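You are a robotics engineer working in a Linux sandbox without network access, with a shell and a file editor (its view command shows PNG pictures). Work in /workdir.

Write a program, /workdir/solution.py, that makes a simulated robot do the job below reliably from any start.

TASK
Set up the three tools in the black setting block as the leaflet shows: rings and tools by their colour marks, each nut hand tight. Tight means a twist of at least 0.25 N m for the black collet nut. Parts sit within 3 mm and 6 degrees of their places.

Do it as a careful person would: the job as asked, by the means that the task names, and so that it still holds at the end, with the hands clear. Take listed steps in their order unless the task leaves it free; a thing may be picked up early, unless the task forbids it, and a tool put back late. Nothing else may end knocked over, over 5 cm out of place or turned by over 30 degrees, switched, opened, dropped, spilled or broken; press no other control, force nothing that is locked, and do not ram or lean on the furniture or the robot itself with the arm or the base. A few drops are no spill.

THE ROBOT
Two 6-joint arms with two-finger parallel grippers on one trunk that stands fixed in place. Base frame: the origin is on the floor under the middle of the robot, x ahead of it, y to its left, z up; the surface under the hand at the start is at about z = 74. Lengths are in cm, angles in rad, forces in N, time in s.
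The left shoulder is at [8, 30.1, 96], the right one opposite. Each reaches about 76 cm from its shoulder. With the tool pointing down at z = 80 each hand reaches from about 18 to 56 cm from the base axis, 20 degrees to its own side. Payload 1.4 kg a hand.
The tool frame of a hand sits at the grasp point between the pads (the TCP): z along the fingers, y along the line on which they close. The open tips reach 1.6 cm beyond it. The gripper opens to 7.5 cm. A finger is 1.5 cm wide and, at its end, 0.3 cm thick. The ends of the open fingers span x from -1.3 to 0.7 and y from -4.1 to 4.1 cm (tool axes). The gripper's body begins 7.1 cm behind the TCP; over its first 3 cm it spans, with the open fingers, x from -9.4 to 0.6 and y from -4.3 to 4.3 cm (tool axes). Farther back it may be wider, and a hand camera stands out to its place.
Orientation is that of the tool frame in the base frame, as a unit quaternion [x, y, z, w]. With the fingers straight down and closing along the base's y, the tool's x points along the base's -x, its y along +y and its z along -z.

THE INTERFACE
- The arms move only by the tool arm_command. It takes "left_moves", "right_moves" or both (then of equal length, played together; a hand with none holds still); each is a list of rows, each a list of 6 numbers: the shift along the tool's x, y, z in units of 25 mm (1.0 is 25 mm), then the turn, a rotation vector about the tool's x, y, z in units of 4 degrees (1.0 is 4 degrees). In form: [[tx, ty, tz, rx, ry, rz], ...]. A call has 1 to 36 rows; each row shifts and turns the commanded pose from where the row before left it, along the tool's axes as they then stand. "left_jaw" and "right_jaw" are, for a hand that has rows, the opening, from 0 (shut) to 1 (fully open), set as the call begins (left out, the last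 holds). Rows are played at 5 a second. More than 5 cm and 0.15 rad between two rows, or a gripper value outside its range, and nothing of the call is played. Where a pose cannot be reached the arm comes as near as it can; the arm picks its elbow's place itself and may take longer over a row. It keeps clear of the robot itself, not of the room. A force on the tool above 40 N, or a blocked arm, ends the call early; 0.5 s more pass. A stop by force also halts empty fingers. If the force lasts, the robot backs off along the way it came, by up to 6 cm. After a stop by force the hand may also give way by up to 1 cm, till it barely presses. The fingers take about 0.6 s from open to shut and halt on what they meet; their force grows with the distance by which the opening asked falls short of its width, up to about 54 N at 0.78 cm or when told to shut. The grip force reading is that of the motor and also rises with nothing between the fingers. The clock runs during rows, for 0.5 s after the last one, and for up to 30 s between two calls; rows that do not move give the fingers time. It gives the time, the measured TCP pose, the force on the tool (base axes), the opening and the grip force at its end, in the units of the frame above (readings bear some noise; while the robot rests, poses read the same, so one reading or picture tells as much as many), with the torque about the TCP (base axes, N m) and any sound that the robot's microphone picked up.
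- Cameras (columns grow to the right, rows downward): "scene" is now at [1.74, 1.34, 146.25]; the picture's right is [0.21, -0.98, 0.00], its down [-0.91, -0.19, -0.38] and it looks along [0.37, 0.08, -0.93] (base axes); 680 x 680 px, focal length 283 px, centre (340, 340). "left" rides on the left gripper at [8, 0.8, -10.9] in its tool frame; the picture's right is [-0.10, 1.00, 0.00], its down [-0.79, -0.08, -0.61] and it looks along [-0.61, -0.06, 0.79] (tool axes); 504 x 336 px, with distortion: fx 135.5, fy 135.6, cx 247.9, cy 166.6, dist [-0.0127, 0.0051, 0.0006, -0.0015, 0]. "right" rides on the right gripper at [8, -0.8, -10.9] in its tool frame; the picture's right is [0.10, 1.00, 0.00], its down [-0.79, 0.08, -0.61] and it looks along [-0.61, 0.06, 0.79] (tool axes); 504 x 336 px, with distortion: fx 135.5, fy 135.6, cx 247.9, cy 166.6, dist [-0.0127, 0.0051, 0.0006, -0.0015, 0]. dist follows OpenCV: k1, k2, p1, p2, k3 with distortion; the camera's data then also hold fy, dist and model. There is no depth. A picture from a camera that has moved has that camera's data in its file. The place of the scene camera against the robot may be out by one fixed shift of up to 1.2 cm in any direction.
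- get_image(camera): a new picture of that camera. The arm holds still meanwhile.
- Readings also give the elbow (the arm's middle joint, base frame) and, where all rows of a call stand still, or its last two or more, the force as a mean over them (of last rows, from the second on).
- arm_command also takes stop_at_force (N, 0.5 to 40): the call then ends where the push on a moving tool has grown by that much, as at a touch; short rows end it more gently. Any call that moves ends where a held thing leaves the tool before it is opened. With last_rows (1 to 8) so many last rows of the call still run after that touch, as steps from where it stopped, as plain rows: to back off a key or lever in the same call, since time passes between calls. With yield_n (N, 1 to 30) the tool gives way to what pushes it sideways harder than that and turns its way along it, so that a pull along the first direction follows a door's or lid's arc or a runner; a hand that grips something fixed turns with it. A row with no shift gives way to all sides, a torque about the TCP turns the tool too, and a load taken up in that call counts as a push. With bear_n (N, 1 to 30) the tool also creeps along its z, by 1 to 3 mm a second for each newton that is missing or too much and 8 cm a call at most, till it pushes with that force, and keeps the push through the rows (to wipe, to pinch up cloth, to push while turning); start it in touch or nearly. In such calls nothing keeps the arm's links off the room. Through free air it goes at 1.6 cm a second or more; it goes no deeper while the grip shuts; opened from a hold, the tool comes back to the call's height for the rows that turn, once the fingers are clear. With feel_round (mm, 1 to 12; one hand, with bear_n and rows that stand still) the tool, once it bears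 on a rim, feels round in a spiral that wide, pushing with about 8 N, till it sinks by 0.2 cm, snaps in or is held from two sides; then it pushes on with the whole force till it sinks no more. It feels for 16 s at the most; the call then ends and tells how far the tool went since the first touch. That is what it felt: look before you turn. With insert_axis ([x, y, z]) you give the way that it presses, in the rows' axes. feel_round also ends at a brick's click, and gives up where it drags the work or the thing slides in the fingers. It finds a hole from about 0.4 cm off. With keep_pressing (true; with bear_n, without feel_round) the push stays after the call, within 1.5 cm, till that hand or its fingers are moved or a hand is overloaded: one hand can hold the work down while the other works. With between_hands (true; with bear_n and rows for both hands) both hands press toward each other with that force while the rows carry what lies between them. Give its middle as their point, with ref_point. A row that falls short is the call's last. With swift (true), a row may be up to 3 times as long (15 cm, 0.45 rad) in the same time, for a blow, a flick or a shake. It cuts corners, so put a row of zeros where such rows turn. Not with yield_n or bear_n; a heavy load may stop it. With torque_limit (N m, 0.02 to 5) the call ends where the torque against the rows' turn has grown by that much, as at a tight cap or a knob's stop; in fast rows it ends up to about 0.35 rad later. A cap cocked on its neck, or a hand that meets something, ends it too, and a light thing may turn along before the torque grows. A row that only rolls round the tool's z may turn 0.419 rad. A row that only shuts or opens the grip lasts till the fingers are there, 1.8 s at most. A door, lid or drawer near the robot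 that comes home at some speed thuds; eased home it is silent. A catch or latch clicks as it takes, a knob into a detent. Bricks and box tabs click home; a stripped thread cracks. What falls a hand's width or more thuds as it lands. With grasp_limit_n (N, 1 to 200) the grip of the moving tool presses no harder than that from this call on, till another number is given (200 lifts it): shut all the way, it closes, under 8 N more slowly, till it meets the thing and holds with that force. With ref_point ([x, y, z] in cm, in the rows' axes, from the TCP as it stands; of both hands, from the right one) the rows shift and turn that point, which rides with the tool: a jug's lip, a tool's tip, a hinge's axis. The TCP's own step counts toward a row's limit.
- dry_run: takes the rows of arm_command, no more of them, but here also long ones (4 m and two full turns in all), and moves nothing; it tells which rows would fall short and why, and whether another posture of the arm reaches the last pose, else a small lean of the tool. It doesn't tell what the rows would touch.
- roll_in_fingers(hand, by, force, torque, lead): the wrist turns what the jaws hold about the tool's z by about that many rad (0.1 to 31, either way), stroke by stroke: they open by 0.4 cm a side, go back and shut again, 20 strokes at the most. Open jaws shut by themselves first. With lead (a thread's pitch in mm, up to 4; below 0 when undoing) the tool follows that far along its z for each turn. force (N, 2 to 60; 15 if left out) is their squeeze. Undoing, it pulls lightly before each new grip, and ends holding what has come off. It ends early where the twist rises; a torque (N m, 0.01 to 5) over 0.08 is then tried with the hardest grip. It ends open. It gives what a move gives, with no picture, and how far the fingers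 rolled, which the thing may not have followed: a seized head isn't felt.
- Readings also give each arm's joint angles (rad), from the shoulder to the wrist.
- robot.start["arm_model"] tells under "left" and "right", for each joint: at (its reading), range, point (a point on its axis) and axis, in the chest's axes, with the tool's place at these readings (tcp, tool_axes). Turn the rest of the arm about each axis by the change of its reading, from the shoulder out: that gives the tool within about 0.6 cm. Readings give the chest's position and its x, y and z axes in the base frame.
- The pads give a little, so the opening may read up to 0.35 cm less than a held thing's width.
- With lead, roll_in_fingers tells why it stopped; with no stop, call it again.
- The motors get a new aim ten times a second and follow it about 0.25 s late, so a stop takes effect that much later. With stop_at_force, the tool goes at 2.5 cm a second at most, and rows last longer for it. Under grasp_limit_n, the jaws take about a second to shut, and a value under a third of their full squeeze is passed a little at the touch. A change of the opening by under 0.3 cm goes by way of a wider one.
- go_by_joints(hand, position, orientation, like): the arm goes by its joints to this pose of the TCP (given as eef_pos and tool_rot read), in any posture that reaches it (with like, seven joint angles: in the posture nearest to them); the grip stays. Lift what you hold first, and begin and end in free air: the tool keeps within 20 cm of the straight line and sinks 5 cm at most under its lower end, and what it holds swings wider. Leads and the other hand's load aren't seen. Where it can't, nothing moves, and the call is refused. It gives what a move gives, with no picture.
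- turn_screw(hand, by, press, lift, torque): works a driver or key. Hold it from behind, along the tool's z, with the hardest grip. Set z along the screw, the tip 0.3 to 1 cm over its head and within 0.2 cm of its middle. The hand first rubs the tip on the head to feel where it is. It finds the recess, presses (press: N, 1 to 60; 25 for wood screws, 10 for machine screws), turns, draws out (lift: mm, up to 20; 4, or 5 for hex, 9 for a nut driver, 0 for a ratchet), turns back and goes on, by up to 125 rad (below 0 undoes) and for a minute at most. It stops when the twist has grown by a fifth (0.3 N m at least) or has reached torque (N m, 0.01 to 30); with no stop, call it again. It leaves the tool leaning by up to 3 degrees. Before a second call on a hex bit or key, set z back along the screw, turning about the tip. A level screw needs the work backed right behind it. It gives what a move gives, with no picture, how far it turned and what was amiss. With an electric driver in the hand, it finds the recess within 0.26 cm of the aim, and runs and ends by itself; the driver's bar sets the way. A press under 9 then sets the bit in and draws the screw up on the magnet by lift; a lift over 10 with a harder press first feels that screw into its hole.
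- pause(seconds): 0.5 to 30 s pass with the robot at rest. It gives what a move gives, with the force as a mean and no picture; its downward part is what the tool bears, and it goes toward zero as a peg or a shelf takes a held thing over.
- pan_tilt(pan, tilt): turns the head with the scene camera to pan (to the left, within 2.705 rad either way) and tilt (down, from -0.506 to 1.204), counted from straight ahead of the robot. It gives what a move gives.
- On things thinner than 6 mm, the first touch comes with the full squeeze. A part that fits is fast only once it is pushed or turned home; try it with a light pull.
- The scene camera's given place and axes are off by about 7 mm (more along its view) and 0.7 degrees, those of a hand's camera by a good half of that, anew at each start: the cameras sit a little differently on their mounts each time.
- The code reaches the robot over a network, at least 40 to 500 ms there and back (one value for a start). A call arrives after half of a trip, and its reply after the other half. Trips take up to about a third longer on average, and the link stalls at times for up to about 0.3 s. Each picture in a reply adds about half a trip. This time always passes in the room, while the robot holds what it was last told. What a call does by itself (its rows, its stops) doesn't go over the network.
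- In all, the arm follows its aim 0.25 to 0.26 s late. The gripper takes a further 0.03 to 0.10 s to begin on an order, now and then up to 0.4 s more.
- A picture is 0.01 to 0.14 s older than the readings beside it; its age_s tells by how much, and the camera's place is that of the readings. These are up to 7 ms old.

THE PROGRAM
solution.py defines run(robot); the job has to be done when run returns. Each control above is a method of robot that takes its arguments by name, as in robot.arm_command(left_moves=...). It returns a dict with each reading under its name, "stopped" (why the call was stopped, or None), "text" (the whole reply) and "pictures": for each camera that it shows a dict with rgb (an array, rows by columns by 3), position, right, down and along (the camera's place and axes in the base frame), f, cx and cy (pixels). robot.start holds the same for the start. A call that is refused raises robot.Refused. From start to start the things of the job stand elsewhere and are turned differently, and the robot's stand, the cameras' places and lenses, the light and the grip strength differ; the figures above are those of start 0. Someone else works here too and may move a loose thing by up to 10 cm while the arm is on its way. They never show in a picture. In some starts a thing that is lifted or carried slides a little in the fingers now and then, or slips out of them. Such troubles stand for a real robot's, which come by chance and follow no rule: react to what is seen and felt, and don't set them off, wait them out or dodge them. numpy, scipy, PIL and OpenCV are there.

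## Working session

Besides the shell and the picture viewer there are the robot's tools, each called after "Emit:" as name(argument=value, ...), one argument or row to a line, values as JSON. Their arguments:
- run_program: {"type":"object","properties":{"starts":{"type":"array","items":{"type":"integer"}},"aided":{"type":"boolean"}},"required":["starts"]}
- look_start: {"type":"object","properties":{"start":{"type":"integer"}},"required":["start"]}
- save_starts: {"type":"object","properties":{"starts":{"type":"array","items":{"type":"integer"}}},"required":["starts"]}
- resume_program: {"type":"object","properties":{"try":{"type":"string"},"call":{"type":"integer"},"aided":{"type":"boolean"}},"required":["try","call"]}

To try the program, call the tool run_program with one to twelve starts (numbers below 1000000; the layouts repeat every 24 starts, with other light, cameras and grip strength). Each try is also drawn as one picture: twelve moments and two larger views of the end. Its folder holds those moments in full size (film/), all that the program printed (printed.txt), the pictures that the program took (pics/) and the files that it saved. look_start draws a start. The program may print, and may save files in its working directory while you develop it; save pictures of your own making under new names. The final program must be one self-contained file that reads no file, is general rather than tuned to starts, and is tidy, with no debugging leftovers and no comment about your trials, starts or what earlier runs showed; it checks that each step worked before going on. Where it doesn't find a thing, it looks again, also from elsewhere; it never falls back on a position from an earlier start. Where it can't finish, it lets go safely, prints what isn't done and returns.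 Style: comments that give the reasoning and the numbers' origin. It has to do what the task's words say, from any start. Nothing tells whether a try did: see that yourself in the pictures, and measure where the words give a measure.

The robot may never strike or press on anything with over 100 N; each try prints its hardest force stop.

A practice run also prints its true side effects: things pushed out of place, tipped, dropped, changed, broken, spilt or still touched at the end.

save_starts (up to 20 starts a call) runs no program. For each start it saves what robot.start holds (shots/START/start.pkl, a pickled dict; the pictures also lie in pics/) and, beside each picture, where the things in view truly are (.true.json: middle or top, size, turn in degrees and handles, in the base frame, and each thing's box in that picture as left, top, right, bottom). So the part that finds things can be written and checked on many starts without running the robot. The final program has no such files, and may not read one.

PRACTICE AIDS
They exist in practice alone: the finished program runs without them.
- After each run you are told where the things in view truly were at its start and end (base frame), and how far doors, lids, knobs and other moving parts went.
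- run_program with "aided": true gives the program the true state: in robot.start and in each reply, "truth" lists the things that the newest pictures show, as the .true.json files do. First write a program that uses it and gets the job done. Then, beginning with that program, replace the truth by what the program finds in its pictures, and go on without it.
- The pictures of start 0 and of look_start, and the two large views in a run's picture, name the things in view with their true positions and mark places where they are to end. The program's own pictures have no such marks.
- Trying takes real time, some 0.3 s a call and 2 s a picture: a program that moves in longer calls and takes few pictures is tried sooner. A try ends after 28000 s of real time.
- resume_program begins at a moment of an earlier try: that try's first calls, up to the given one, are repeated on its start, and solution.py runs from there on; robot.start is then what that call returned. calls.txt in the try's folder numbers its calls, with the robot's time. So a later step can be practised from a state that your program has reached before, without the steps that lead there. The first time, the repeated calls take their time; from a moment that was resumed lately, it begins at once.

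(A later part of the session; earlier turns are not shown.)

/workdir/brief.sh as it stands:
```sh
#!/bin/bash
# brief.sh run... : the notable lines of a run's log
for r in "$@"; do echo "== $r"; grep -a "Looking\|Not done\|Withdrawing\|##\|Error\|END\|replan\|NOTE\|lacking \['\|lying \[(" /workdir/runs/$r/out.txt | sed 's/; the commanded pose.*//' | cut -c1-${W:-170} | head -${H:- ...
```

Emit:
run_program(
  starts=[79,72,73,77,80,84,88,94],
  aided=true,
)

```text
start 79: the program ran to its end; ended at 711 s after 374 calls; force stops 0; side effects: none; picture: runs/023_start79/film.png
truly, at the start (base frame, cm): bare collet chuck middle [56.2, 30.4, 78.9], turned -19.0 degrees; red marker ring middle [40.2, 25.2, 74.7], turned 62.0 degrees; spring collet middle [47.4, 5.6, 75.7], turned 158.0 degrees; twist drill middle [66.8, -32.5, 80.2], turned -22.0 degrees; bare collet chuck middle [69.8, 31.2, 78.9], turned 155.0 degrees; yellow marker ring middle [51.8, 17.7, 74.7], turned -19.0 degrees; spring collet middle [56.3, -38.9, 75.7], turned -148.0 degrees; countersink middle [48.1, -29.2, 78.3], turned -152.0 degrees; bare collet chuck middle [74.6, 42.4, 78.9], turned 179.0 degrees; green marker ring middle [43.5, 41.4, 74.7], turned -60.0 degrees; spring collet middle [47.7, -7.3, 75.7], turned 178.0 degrees; edge finder middle [68.8, -27.4, 80.1], turned -22.0 degrees; black collet nut middle [40.1, 7.6, 75.2], turned -170.0 degrees; black collet nut middle [41.7, -6.2, 75.2], turned -160.0 degrees; black collet nut middle [44.9, -22.5, 75.2], turned 49.0 degrees; brass bush middle [43.9, -54.1, 75.0], turned -90.0 degrees
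truly, at the end (base frame, cm): bare collet chuck middle [46.8, 30.2, 77.1], turned -90.0 degrees; red marker ring middle [40.2, 25.2, 74.7], turned 62.0 degrees; spring collet middle [47.4, 5.6, 75.7], turned 158.0 degrees; twist drill middle [66.8, -32.5, 80.2], turned -22.0 degrees; bare collet chuck middle [59.4, 3.9, 79.9], turned 92.0 degrees; yellow marker ring middle [51.8, 17.7, 74.7], turned -19.0 degrees; spring collet middle [56.3, -38.9, 75.7], turned -148.0 degrees; countersink middle [48.1, -29.2, 78.3], turned -152.0 degrees; bare collet chuck middle [59.4, -6.1, 79.9], turned 91.0 degrees; green marker ring middle [43.5, 41.4, 74.7], turned -60.0 degrees; spring collet middle [47.7, -7.3, 75.7], turned 178.0 degrees; edge finder middle [68.8, -27.4, 80.1], turned -22.0 degrees; black collet nut middle [40.1, 7.6, 75.2], turned -170.0 degrees; black collet nut middle [41.7, -6.2, 75.2], turned -160.0 degrees; black collet nut middle [44.9, -22.5, 75.2], turned 49.0 degrees; aluminium gripper finger middle [43.9, 57.9, 77.1], turned -90.0 degrees
ended

start 72: the program ran to its end; ended at 1244 s after 562 calls; force stops 0; side effects: none; picture: runs/023_start72/film.png
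truly, at the start (base frame, cm): bare collet chuck middle [42.0, 32.3, 78.9], turned -50.0 degrees; red marker ring middle [31.3, 35.5, 74.7], turned -123.0 degrees; spring collet middle [36.8, -23.3, 75.7], turned 47.0 degrees; twist drill middle [55.4, -18.7, 80.2], turned 14.0 degrees; bare collet chuck middle [51.8, 51.2, 78.9], turned 7.0 degrees; yellow marker ring middle [31.7, 27.6, 74.7], turned 179.0 degrees; spring collet middle [38.1, 13.9, 75.7], turned -164.0 degrees; countersink middle [35.5, 21.4, 78.3], turned 43.0 degrees; bare collet chuck middle [40.9, 57.2, 78.9], turned -52.0 degrees; green marker ring middle [50.8, 38.6, 74.7], turned 73.0 degrees; spring collet middle [67.2, -23.4, 75.7], turned -154.0 degrees; edge finder middle [54.1, -13.4, 80.1], turned 14.0 degrees; black collet nut middle [33.1, 5.4, 75.2], turned -90.0 degrees; black collet nut middle [28.8, -1.7, 75.2], turned -47.0 degrees; black collet nut middle [37.1, -8.1, 75.2], turned 96.0 degrees; brass bush middle [33.9, -39.1, 75.0], turned -90.0 degrees
truly, at the end (base frame, cm): bare collet chuck middle [49.4, 18.9, 79.9], turned -90.0 degrees; red marker ring middle [49.4, 28.9, 81.5], turned -118.0 degrees; twist drill middle [49.4, 28.8, 88.1], turned 13.0 degrees; bare collet chuck middle [49.4, 8.9, 79.9], turned -91.0 degrees; yellow marker ring middle [49.3, 18.9, 81.5], turned 38.0 degrees; countersink middle [49.3, 18.9, 86.7], turned 24.0 degrees; bare collet chuck middle [49.4, 28.9, 79.9], turned -91.0 degrees; green marker ring middle [49.4, 8.9, 81.5], turned -38.0 degrees; edge finder middle [49.4, 8.8, 88.0], turned 43.0 degrees; black collet nut middle [49.4, 18.9, 85.1], turned 178.0 degrees; black collet nut middle [49.4, 8.9, 85.1], turned -37.0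 degrees; black collet nut middle [49.4, 28.9, 85.1], turned 124.0 degrees; aluminium gripper finger middle [33.9, 65.9, 77.1], turned -90.0 degrees; aluminium gripper finger middle [33.9, 72.9, 77.1], turned -90.0 degrees; blue gripper cover middle [44.9, 71.9, 75.6], turned -90.0 degrees; white box right side middle [33.8, -65.9, 74.1], turned to 0.0 degrees (shut 90.0, open 0.0)
truly, parts that move: white box inner wall turns from 90 (shut) to 0 (open) degrees: 0 at the start, 0 to 0 on the way, 0 at the end; white box right front ear turns from 90 (shut) to 0 (open) degrees: -0 at the start, -0 to -0 on the way, -0 at the end; white box left front ear turns from 90 (shut) to 0 (open) degrees: -0 at the start, -0 to -0 on the way, -0 at the end; white box right side turns from 90 (shut) to 0 (open) degrees: 0 at the start, 0 to 0 on the way, 0 at the end
ended

start 73: the program ran to its end; ended at 1229 s after 519 calls; force stops 0; side effects: none; picture: runs/023_start73/film.png
truly, at the start (base frame, cm): bare collet chuck middle [31.2, 24.5, 78.9], turned -33.0 degrees; red marker ring middle [32.7, 39.5, 74.7], turned 14.0 degrees; spring collet middle [37.2, 4.7, 75.7], turned -105.0 degrees; twist drill middle [53.0, -17.2, 80.2], turned -7.0 degrees; bare collet chuck middle [67.1, 46.1, 78.9], turned -127.0 degrees; yellow marker ring middle [41.4, 27.0, 74.7], turned 166.0 degrees; spring collet middle [38.0, 16.4, 75.7], turned -100.0 degrees; countersink middle [61.7, -14.0, 78.3], turned -157.0 degrees; bare collet chuck middle [51.0, 47.1, 78.9], turned -48.0 degrees; green marker ring middle [41.0, 54.1, 74.7], turned 175.0 degrees; spring collet middle [29.4, 14.6, 75.7], turned 29.0 degrees; edge finder middle [53.6, -11.8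, 80.1], turned -7.0 degrees; black collet nut middle [31.4, 6.3, 75.2], turned 15.0 degrees; black collet nut middle [36.7, -8.7, 75.2], turned 21.0 degrees; black collet nut middle [39.4, -20.1, 75.2], turned 65.0 degrees; collet stand middle [45.9, -9.1, 74.8], turned -90.0 degrees
truly, at the end (base frame, cm): bare collet chuck middle [49.4, 8.9, 79.9], turned -90.0 degrees; red marker ring middle [49.3, 28.9, 81.5], turned -6.0 degrees; twist drill middle [49.3, 28.9, 88.1], turned 43.0 degrees; bare collet chuck middle [49.4, 28.9, 79.9], turned -90.0 degrees; yellow marker ring middle [49.3, 18.9, 81.5], turned 137.0 degrees; countersink middle [49.4, 18.9, 86.7], turned -124.0 degrees; bare collet chuck middle [49.4, 18.9, 79.9], turned -90.0 degrees; green marker ring middle [49.3, 8.9, 81.5], turned 113.0 degrees; edge finder middle [49.3, 8.9, 88.0], turned 4.0 degrees; black collet nut middle [49.4, 8.9, 85.1], turned 15.0 degrees; black collet nut middle [49.4, 18.9, 85.1], turned 32.0 degrees; black collet nut middle [49.4, 28.9, 85.1], turned 106.0 degrees; aluminium gripper finger middle [33.9, 65.9, 77.1], turned -90.0 degrees; aluminium gripper finger middle [33.9, 72.9, 77.1], turned -90.0 degrees; blue gripper cover middle [44.9, 71.9, 75.6], turned -90.0 degrees; cover rest middle [44.9, 71.9, 74.6], turned -90.0 degrees
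truly, parts that move: white box inner wall turns from 90 (shut) to 0 (open) degrees: 0 at the start, 0 to 0 on the way, 0 at the end; white box wall top turns from 90 (shut) to 0 (open) degrees: -0 at the start, -0 to -0 on the way, -0 at the end; white box right front ear turns from 90 (shut) to 0 (open) degrees: -0 at the start, -0 to -0 on the way, -0 at the end
ended

start 77: the program ran to its end; ended at 1662 s after 776 calls; force stops 0; side effects: none; picture: runs/023_start77/film.png
truly, at the start (base frame, cm): bare collet chuck middle [55.5, 40.3, 78.9], turned 40.0 degrees; red marker ring middle [45.3, 24.9, 74.7], turned 39.0 degrees; spring collet middle [54.1, -28.9, 75.7], turned 60.0 degrees; twist drill middle [64.3, -27.2, 80.2], turned 0.0 degrees; bare collet chuck middle [35.7, 20.2, 78.9], turned -176.0 degrees; yellow marker ring middle [45.7, 7.2, 74.7], turned 37.0 degrees; spring collet middle [44.5, -16.1, 75.7], turned -130.0 degrees; countersink middle [61.0, 7.4, 78.3], turned 158.0 degrees; bare collet chuck middle [56.1, 27.5, 78.9], turned -115.0 degrees; green marker ring middle [41.5, 36.4, 74.7], turned 2.0 degrees; spring collet middle [43.7, -36.5, 75.7], turned -160.0 degrees; edge finder middle [64.3, -21.7, 80.1], turned 0.0 degrees; black collet nut middle [36.4, 2.8, 75.2], turned -102.0 degrees; black collet nut middle [44.9, -0.6, 75.2], turned -180.0 degrees; black collet nut middle [40.8, -25.9, 75.2], turned -125.0 degrees; collet stand middle [52.4, -20.9, 74.8], turned -102.0 degrees
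truly, at the end (base frame, cm): bare collet chuck middle [54.4, 13.9, 79.9], turned 90.0 degrees; red marker ring middle [54.4, 14.0, 81.5], turned 27.0 degrees; twist drill middle [54.5, 13.9, 88.1], turned 39.0 degrees; bare collet chuck middle [54.4, -6.1, 79.9], turned 91.0 degrees; yellow marker ring middle [54.4, 4.0, 81.5], turned 26.0 degrees; countersink middle [63.6, 6.8, 75.0], turned -175.0 degrees; bare collet chuck middle [54.4, 3.9, 79.9], turned -91.0 degrees; green marker ring middle [54.4, -6.1, 81.5], turned -11.0 degrees; edge finder middle [54.5, -6.1, 88.0], turned 31.0 degrees; black collet nut middle [54.4, 13.9, 85.1], turned -101.0 degrees; black collet nut middle [54.4, 3.9, 85.1], turned 171.0 degrees; black collet nut middle [54.4, -6.1, 85.1], turned -106.0 degrees; aluminium gripper finger middle [38.9, 57.9, 77.1], turned -90.0 degrees; aluminium gripper finger middle [38.9, 50.9, 77.1], turned -90.0 degrees; brass bush middle [38.9, -54.1, 75.0], turned -90.0 degrees; toothed steel jaw middle [38.9, 69.0, 76.2], turned -90.0 degrees
truly, parts that move: white box right front ear turns from 90 (shut) to 0 (open) degrees: -0 at the start, -0 to -0 on the way, -0 at the end; white box inner wall turns from 90 (shut) to 0 (open) degrees: 0 at the start, 0 to 0 on the way, 0 at the end
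ended

start 80: the program ran to its end; ended at 1472 s after 593 calls; force stops 0; side effects: none; picture: runs/023_start80/film.png
truly, at the start (base frame, cm): bare collet chuck middle [66.2, 23.0, 78.9], turned 58.0 degrees; red marker ring middle [49.5, 8.6, 74.7], turned -23.0 degrees; spring collet middle [50.9, -36.8, 75.7], turned -6.0 degrees; twist drill middle [57.4, -44.3, 80.2], turned -8.0 degrees; bare collet chuck middle [34.8, -13.0, 78.9], turned -15.0 degrees; yellow marker ring middle [37.5, -0.5, 74.7], turned 2.0 degrees; spring collet middle [40.4, -39.7, 75.7], turned 19.0 degrees; countersink middle [48.8, -53.6, 78.3], turned -171.0 degrees; bare collet chuck middle [57.5, 33.1, 78.9], turned -170.0 degrees; green marker ring middle [40.4, 19.5, 74.7], turned -92.0 degrees; spring collet middle [51.7, -44.2, 75.7], turned -169.0 degrees; edge finder middle [58.2, -38.8, 80.1], turned -8.0 degrees; black collet nut middle [42.1, -25.4, 75.2], turned -16.0 degrees; black collet nut middle [34.0, -21.8, 75.2], turned 28.0 degrees; black collet nut middle [31.4, -44.5, 75.2], turned -155.0 degrees; square flange middle [37.9, -60.1, 74.8], turned -95.0 degrees
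truly, at the end (base frame, cm): bare collet chuck middle [49.4, -11.1, 79.9], turned 90.0 degrees; red marker ring middle [49.4, -1.0, 81.5], turned 17.0 degrees; twist drill middle [49.4, -1.0, 88.1], turned 32.0 degrees; bare collet chuck middle [49.4, -21.1, 79.9], turned -91.0 degrees; yellow marker ring middle [49.4, -11.1, 81.5], turned -20.0 degrees; countersink middle [49.4, -11.1, 86.7], turned -131.0 degrees; bare collet chuck middle [49.4, -1.1, 79.9], turned 90.0 degrees; green marker ring middle [49.4, -21.1, 81.5], turned -134.0 degrees; edge finder middle [49.4, -21.2, 88.0], turned 11.0 degrees; black collet nut middle [49.4, -11.1, 85.1], turned -57.0 degrees; black collet nut middle [49.4, -1.1, 85.1], turned 36.0 degrees; black collet nut middle [49.4, -21.1, 85.1], turned -136.0 degrees; square flange middle [37.9, -60.1, 74.8], turned -95.0 degrees; toothed steel jaw middle [33.9, 65.0, 76.2], turned -90.0 degrees; toothed steel jaw middle [33.9, 54.0, 76.2], turned -90.0 degrees; brass bush middle [33.9, -69.1, 75.0], turned -90.0 degrees
ended

start 84: the program ran to its end; ended at 712 s after 368 calls; force stops 0; side effects: none; picture: runs/023_start84/film.png
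truly, at the start (base frame, cm): bare collet chuck middle [51.7, 31.6, 78.9], turned -29.0 degrees; red marker ring middle [41.0, 26.5, 74.7], turned -106.0 degrees; spring collet middle [68.6, 6.8, 75.7], turned -138.0 degrees; twist drill middle [67.9, -21.6, 80.2], turned 4.0 degrees; bare collet chuck middle [75.2, 37.3, 78.9], turned 19.0 degrees; yellow marker ring middle [50.7, 15.5, 74.7], turned -135.0 degrees; spring collet middle [47.9, -19.3, 75.7], turned 9.0 degrees; countersink middle [50.3, -31.2, 78.3], turned 10.0 degrees; bare collet chuck middle [60.2, 50.2, 78.9], turned 11.0 degrees; green marker ring middle [49.1, 41.8, 74.7], turned -114.0 degrees; spring collet middle [48.3, 6.3, 75.7], turned -135.0 degrees; edge finder middle [67.5, -16.1, 80.1], turned 4.0 degrees; black collet nut middle [41.4, 4.7, 75.2], turned -166.0 degrees; black collet nut middle [40.8, -5.9, 75.2], turned -164.0 degrees; black collet nut middle [39.4, -20.0, 75.2], turned 99.0 degrees; brass bush middle [43.9, -49.1, 75.0], turned -90.0 degrees
truly, at the end (base frame, cm): bare collet chuck middle [51.7, 31.6, 78.9], turned -29.0 degrees; red marker ring middle [41.0, 26.5, 74.7], turned -106.0 degrees; spring collet middle [68.6, 6.8, 75.7], turned -138.0 degrees; twist drill middle [67.9, -21.6, 80.2], turned 4.0 degrees; bare collet chuck middle [75.2, 37.3, 78.9], turned 19.0 degrees; yellow marker ring middle [50.7, 15.5, 74.7], turned -135.0 degrees; spring collet middle [47.9, -19.3, 75.7], turned 9.0 degrees; countersink middle [50.3, -31.2, 78.3], turned 10.0 degrees; bare collet chuck middle [60.2, 50.2, 78.9], turned 11.0 degrees; green marker ring middle [49.1, 41.8, 74.7], turned -114.0 degrees; spring collet middle [48.3, 6.3, 75.7], turned -135.0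 degrees; edge finder middle [67.5, -16.1, 80.1], turned 4.0 degrees; black collet nut middle [41.4, 4.7, 75.2], turned -166.0 degrees; black collet nut middle [40.8, -5.9, 75.2], turned -164.0 degrees; black collet nut middle [39.4, -20.0, 75.2], turned 99.0 degrees; aluminium gripper finger middle [43.9, 62.9, 77.1], turned -90.0 degrees
truly, parts that move: white box right front ear turns from 90 (shut) to 0 (open) degrees: -0 at the start, -0 to -0 on the way, -0 at the end
ended

start 88: the program ran to its end; ended at 1344 s after 575 calls; force stops 0; side effects: none; picture: runs/023_start88/film.png
truly, at the start (base frame, cm): bare collet chuck middle [40.5, -13.1, 78.9], turned -87.0 degrees; red marker ring middle [38.1, 12.1, 74.7], turned -65.0 degrees; spring collet middle [44.8, 6.8, 75.7], turned -100.0 degrees; twist drill middle [60.7, -38.6, 80.2], turned -8.0 degrees; bare collet chuck middle [62.6, 33.6, 78.9], turned -78.0 degrees; yellow marker ring middle [42.0, -2.9, 74.7], turned 143.0 degrees; spring collet middle [40.8, -32.1, 75.7], turned 97.0 degrees; countersink middle [41.2, -44.9, 78.3], turned 124.0 degrees; bare collet chuck middle [61.5, 1.7, 78.9], turned -132.0 degrees; green marker ring middle [49.8, 20.1, 74.7], turned 74.0 degrees; spring collet middle [32.2, -33.1, 75.7], turned -116.0 degrees; edge finder middle [61.5, -33.1, 80.1], turned -8.0 degrees; black collet nut middle [40.8, -26.3, 75.2], turned -84.0 degrees; black collet nut middle [33.8, -26.9, 75.2], turned -42.0 degrees; black collet nut middle [33.4, -41.4, 75.2], turned -75.0 degrees; aluminium gripper finger middle [38.9, 40.9, 77.1], turned -90.0 degrees
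truly, at the end (base frame, cm): bare collet chuck middle [54.4, -16.1, 79.9], turned -90.0 degrees; red marker ring middle [54.4, 4.0, 81.5], turned -65.0 degrees; twist drill middle [54.4, 3.9, 88.1], turned 42.0 degrees; bare collet chuck middle [54.4, -6.1, 79.9], turned -91.0 degrees; yellow marker ring middle [54.5, -6.1, 81.5], turned 133.0 degrees; countersink middle [54.4, -6.2, 86.7], turned 173.0 degrees; bare collet chuck middle [54.4, 3.9, 79.9], turned -90.0 degrees; green marker ring middle [54.4, -16.1, 81.5], turned 51.0 degrees; edge finder middle [54.3, -16.2, 88.0], turned 22.0 degrees; black collet nut middle [54.4, -6.1, 85.1], turned -129.0 degrees; black collet nut middle [54.4, 3.9, 85.1], turned -32.0 degrees; black collet nut middle [54.4, -16.1, 85.1], turned -136.0 degrees; toothed steel jaw middle [38.9, 59.0, 76.2], turned -90.0 degrees; brass bush middle [38.9, -64.1, 75.0], turned -90.0 degrees; toothed steel jaw middle [38.9, 70.0, 76.2], turned -90.0 degrees; aluminium gripper finger middle [38.9, 47.9, 77.1], turned -90.0 degrees
ended

start 94: the program ran to its end; ended at 1347 s after 587 calls; force stops 0; side effects: none; picture: runs/023_start94/film.png
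truly, at the start (base frame, cm): bare collet chuck middle [31.8, 28.8, 78.9], turned 152.0 degrees; red marker ring middle [34.3, 14.6, 74.7], turned -70.0 degrees; spring collet middle [62.4, -39.9, 75.7], turned -122.0 degrees; twist drill middle [55.6, -42.0, 80.2], turned 0.0 degrees; bare collet chuck middle [43.8, 35.5, 78.9], turned -132.0 degrees; yellow marker ring middle [44.9, 13.0, 74.7], turned -153.0 degrees; spring collet middle [34.6, -43.4, 75.7], turned 94.0 degrees; countersink middle [30.4, -32.9, 78.3], turned 94.0 degrees; bare collet chuck middle [55.9, 14.8, 78.9], turned -159.0 degrees; green marker ring middle [46.1, 25.8, 74.7], turned 166.0 degrees; spring collet middle [28.6, -28.0, 75.7], turned -60.0 degrees; edge finder middle [55.6, -36.5, 80.1], turned 0.0 degrees; black collet nut middle [37.6, -10.7, 75.2], turned -135.0 degrees; black collet nut middle [38.7, -21.4, 75.2], turned -19.0 degrees; black collet nut middle [40.1, -43.2, 75.2], turned -4.0 degrees; aluminium gripper finger middle [33.9, 40.9, 77.1], turned -90.0 degrees
truly, at the end (base frame, cm): bare collet chuck middle [49.4, -16.1, 79.9], turned 89.0 degrees; red marker ring middle [49.4, 4.0, 81.5], turned -90.0 degrees; twist drill middle [49.4, 4.0, 88.1], turned 50.0 degrees; bare collet chuck middle [49.4, 3.9, 79.9], turned -91.0 degrees; yellow marker ring middle [49.4, -6.2, 81.5], turned -155.0 degrees; countersink middle [49.5, -6.2, 86.7], turned 116.0 degrees; bare collet chuck middle [49.4, -6.1, 79.9], turned 90.0 degrees; green marker ring middle [49.4, -16.1, 81.5], turned 96.0 degrees; edge finder middle [49.4, -16.1, 88.0], turned 30.0 degrees; black collet nut middle [49.4, -16.1, 85.1], turned -164.0 degrees; black collet nut middle [49.4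, -6.1, 85.1], turned -20.0 degrees; black collet nut middle [49.4, 3.9, 85.1], turned 35.0 degrees; toothed steel jaw middle [33.9, 59.0, 76.2], turned -90.0 degrees; spacer middle [42.9, -64.1, 74.8], turned -90.0 degrees; toothed steel jaw middle [33.9, 70.0, 76.2], turned -90.0 degrees; square flange middle [37.9, -55.1, 74.8], turned -95.0 degrees
ended
```

```bash
cd /workdir; for r in 79 72 73 77 80 84 88 94; do H=9 W=150 ./brief.sh 023_start$r; done
```

```text
== 023_start79
Looking again: stopped in row 8 (left hand): the held thing left the tool
  53   83.4 SURVEY origin [58.4  5.  74. ] lacking [] lying [('collet chuck', array([ 38.43, -40.11,  76.65]))] cpu 17 mem 365
 107  204.6   NOTE lower failed
 123  235.0   NOTE lower failed
Looking again: the collet chuck doesn't go home
Looking again: stopped in row 9 (left hand): the arm was blocked
Looking again: stopped in row 8 (left hand): the arm was blocked
Looking again: stopped in row 8 (left hand): the arm was blocked
 174  319.4 SURVEY origin [58.4  5.  74. ] lacking [] lying [('collet chuck', array([41.71, 30.26, 76.65]))] cpu 28 mem 365
== 023_start72
 300  644.7   ## stopped in row 16 (left hand): the torque grew by the amount asked
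 372  845.1   ## stopped in row 4 (left hand): the torque grew by the amount asked
 438 1030.5   ## stopped in row 14 (left hand): the torque grew by the amount asked
 562 1243.8 END cpu 25 mem 365
== 023_start73
 260  596.9   ## stopped in row 15 (left hand): the torque grew by the amount asked
 324  785.3   ## stopped in row 15 (left hand): the torque grew by the amount asked
 396  993.0   ## stopped in row 15 (left hand): the torque grew by the amount asked
 519 1229.2 END cpu 23 mem 357
== 023_start77
Looking again: stopped in row 7 (left hand): the held thing left the tool
  55   93.8 SURVEY origin [53.6  4.4 74. ] lacking [] lying [('countersink', array([ 51.71, -51.51,  74.55]))] cpu 15 mem 357
 319  703.0   ## stopped in row 14 (left hand): the torque grew by the amount asked
 388  899.8   ## stopped in row 17 (left hand): the torque grew by the amount asked
 458 1105.3   ## stopped in row 5 (right hand): the torque grew by the amount asked
Looking again: the countersink isn't where it was seen
 537 1240.2 SURVEY origin [53.6  4.4 74. ] lacking [] lying [('countersink', array([58.56,  8.25, 74.55]))] cpu 32 mem 357
Looking again: no tool in sight and reach for the yellow place
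 558 1276.4 SURVEY origin [53.6  4.4 74. ] lacking [] lying [('countersink', array([58.68,  8.4 , 74.55]))] cpu 36 mem 357
== 023_start80
 133  294.4   NOTE lower failed
 173  381.3   NOTE lower failed
 308  755.4   ## stopped in row 17 (right hand): the torque grew by the amount asked
 377  965.4   ## stopped in row 16 (right hand): the torque grew by the amount asked
Looking again: the collet nut isn't where it was seen
 468 1213.6   ## stopped in row 20 (right hand): the torque grew by the amount asked
 593 1471.9 END cpu 29 mem 362
== 023_start84
Looking again: the spring collet isn't where it was seen
Looking again: the spring collet isn't where it was seen
Looking again: the spring collet isn't where it was seen
Looking again: the spring collet isn't where it was seen
Looking again: the spring collet isn't where it was seen
Looking again: the spring collet isn't where it was seen
Looking again: the spring collet isn't where it was seen
Looking again: the spring collet isn't where it was seen
Looking again: the spring collet isn't where it was seen
== 023_start88
Looking again: the spring collet isn't where it was seen
Looking again: the spring collet isn't in the red place
 264  536.2   NOTE standing spring collet dz -0.22 score 0.41
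 319  720.6   ## stopped in row 6 (right hand): the torque grew by the amount asked
 388  924.0   ## stopped in row 18 (left hand): the torque grew by the amount asked
 453 1132.5   ## stopped in row 15 (right hand): the torque grew by the amount asked
 575 1344.1 END cpu 30 mem 359
== 023_start94
Looking again: stopped in row 12 (right hand): the arm was blocked
 311  685.2   ## stopped in row 14 (right hand): the torque grew by the amount asked
 373  869.1   ## stopped in row 16 (right hand): the torque grew by the amount asked
 435 1071.2   ## stopped in row 16 (left hand): the torque grew by the amount asked
 519 1234.8   NOTE lower failed
 587 1346.5 END cpu 27 mem 373
```

```bash
cd /workdir; ls; wc -l src/*.py
```

```text
ba.py
brief.sh
crop.py
fing.py
kin.py
lib.py
mk.sh
mock.py
mont.py
old
pics
runs
seg.sh
shots
solution.py
src
start0
t.py
t10.py
t11.py
t12.py
t13.py
t14.py
t15.py
t16.py
t17.py
t18.py
t19.py
t2.py
t20.py
t21.py
t22.py
t23.py
t24.py
t25.py
t26.py
t27.py
t28.py
t29.py
t3.py
t30.py
t31.py
t32.py
t33.py
t34.py
t35.py
t36.py
t4.py
t5.py
t6.py
t7.py
t8.py
t9.py
tmp
util.py
   131 src/a_kin.py
   246 src/b_see.py
   202 src/c_arm.py
   249 src/d_parts.py
    19 src/dev_log.py
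    84 src/dev_x.py
   201 src/e_bench.py
    30 src/exp1.py
    47 src/exp10.py
    12 src/exp11.py
    21 src/exp2.py
    25 src/exp3.py
    24 src/exp4.py
    20 src/exp5.py
    31 src/exp6.py
    20 src/exp7.py
    28 src/exp8.py
    21 src/exp9.py
   196 src/f_plan.py
   164 src/g_rig.py
   255 src/h_job.py
  2026 total
```

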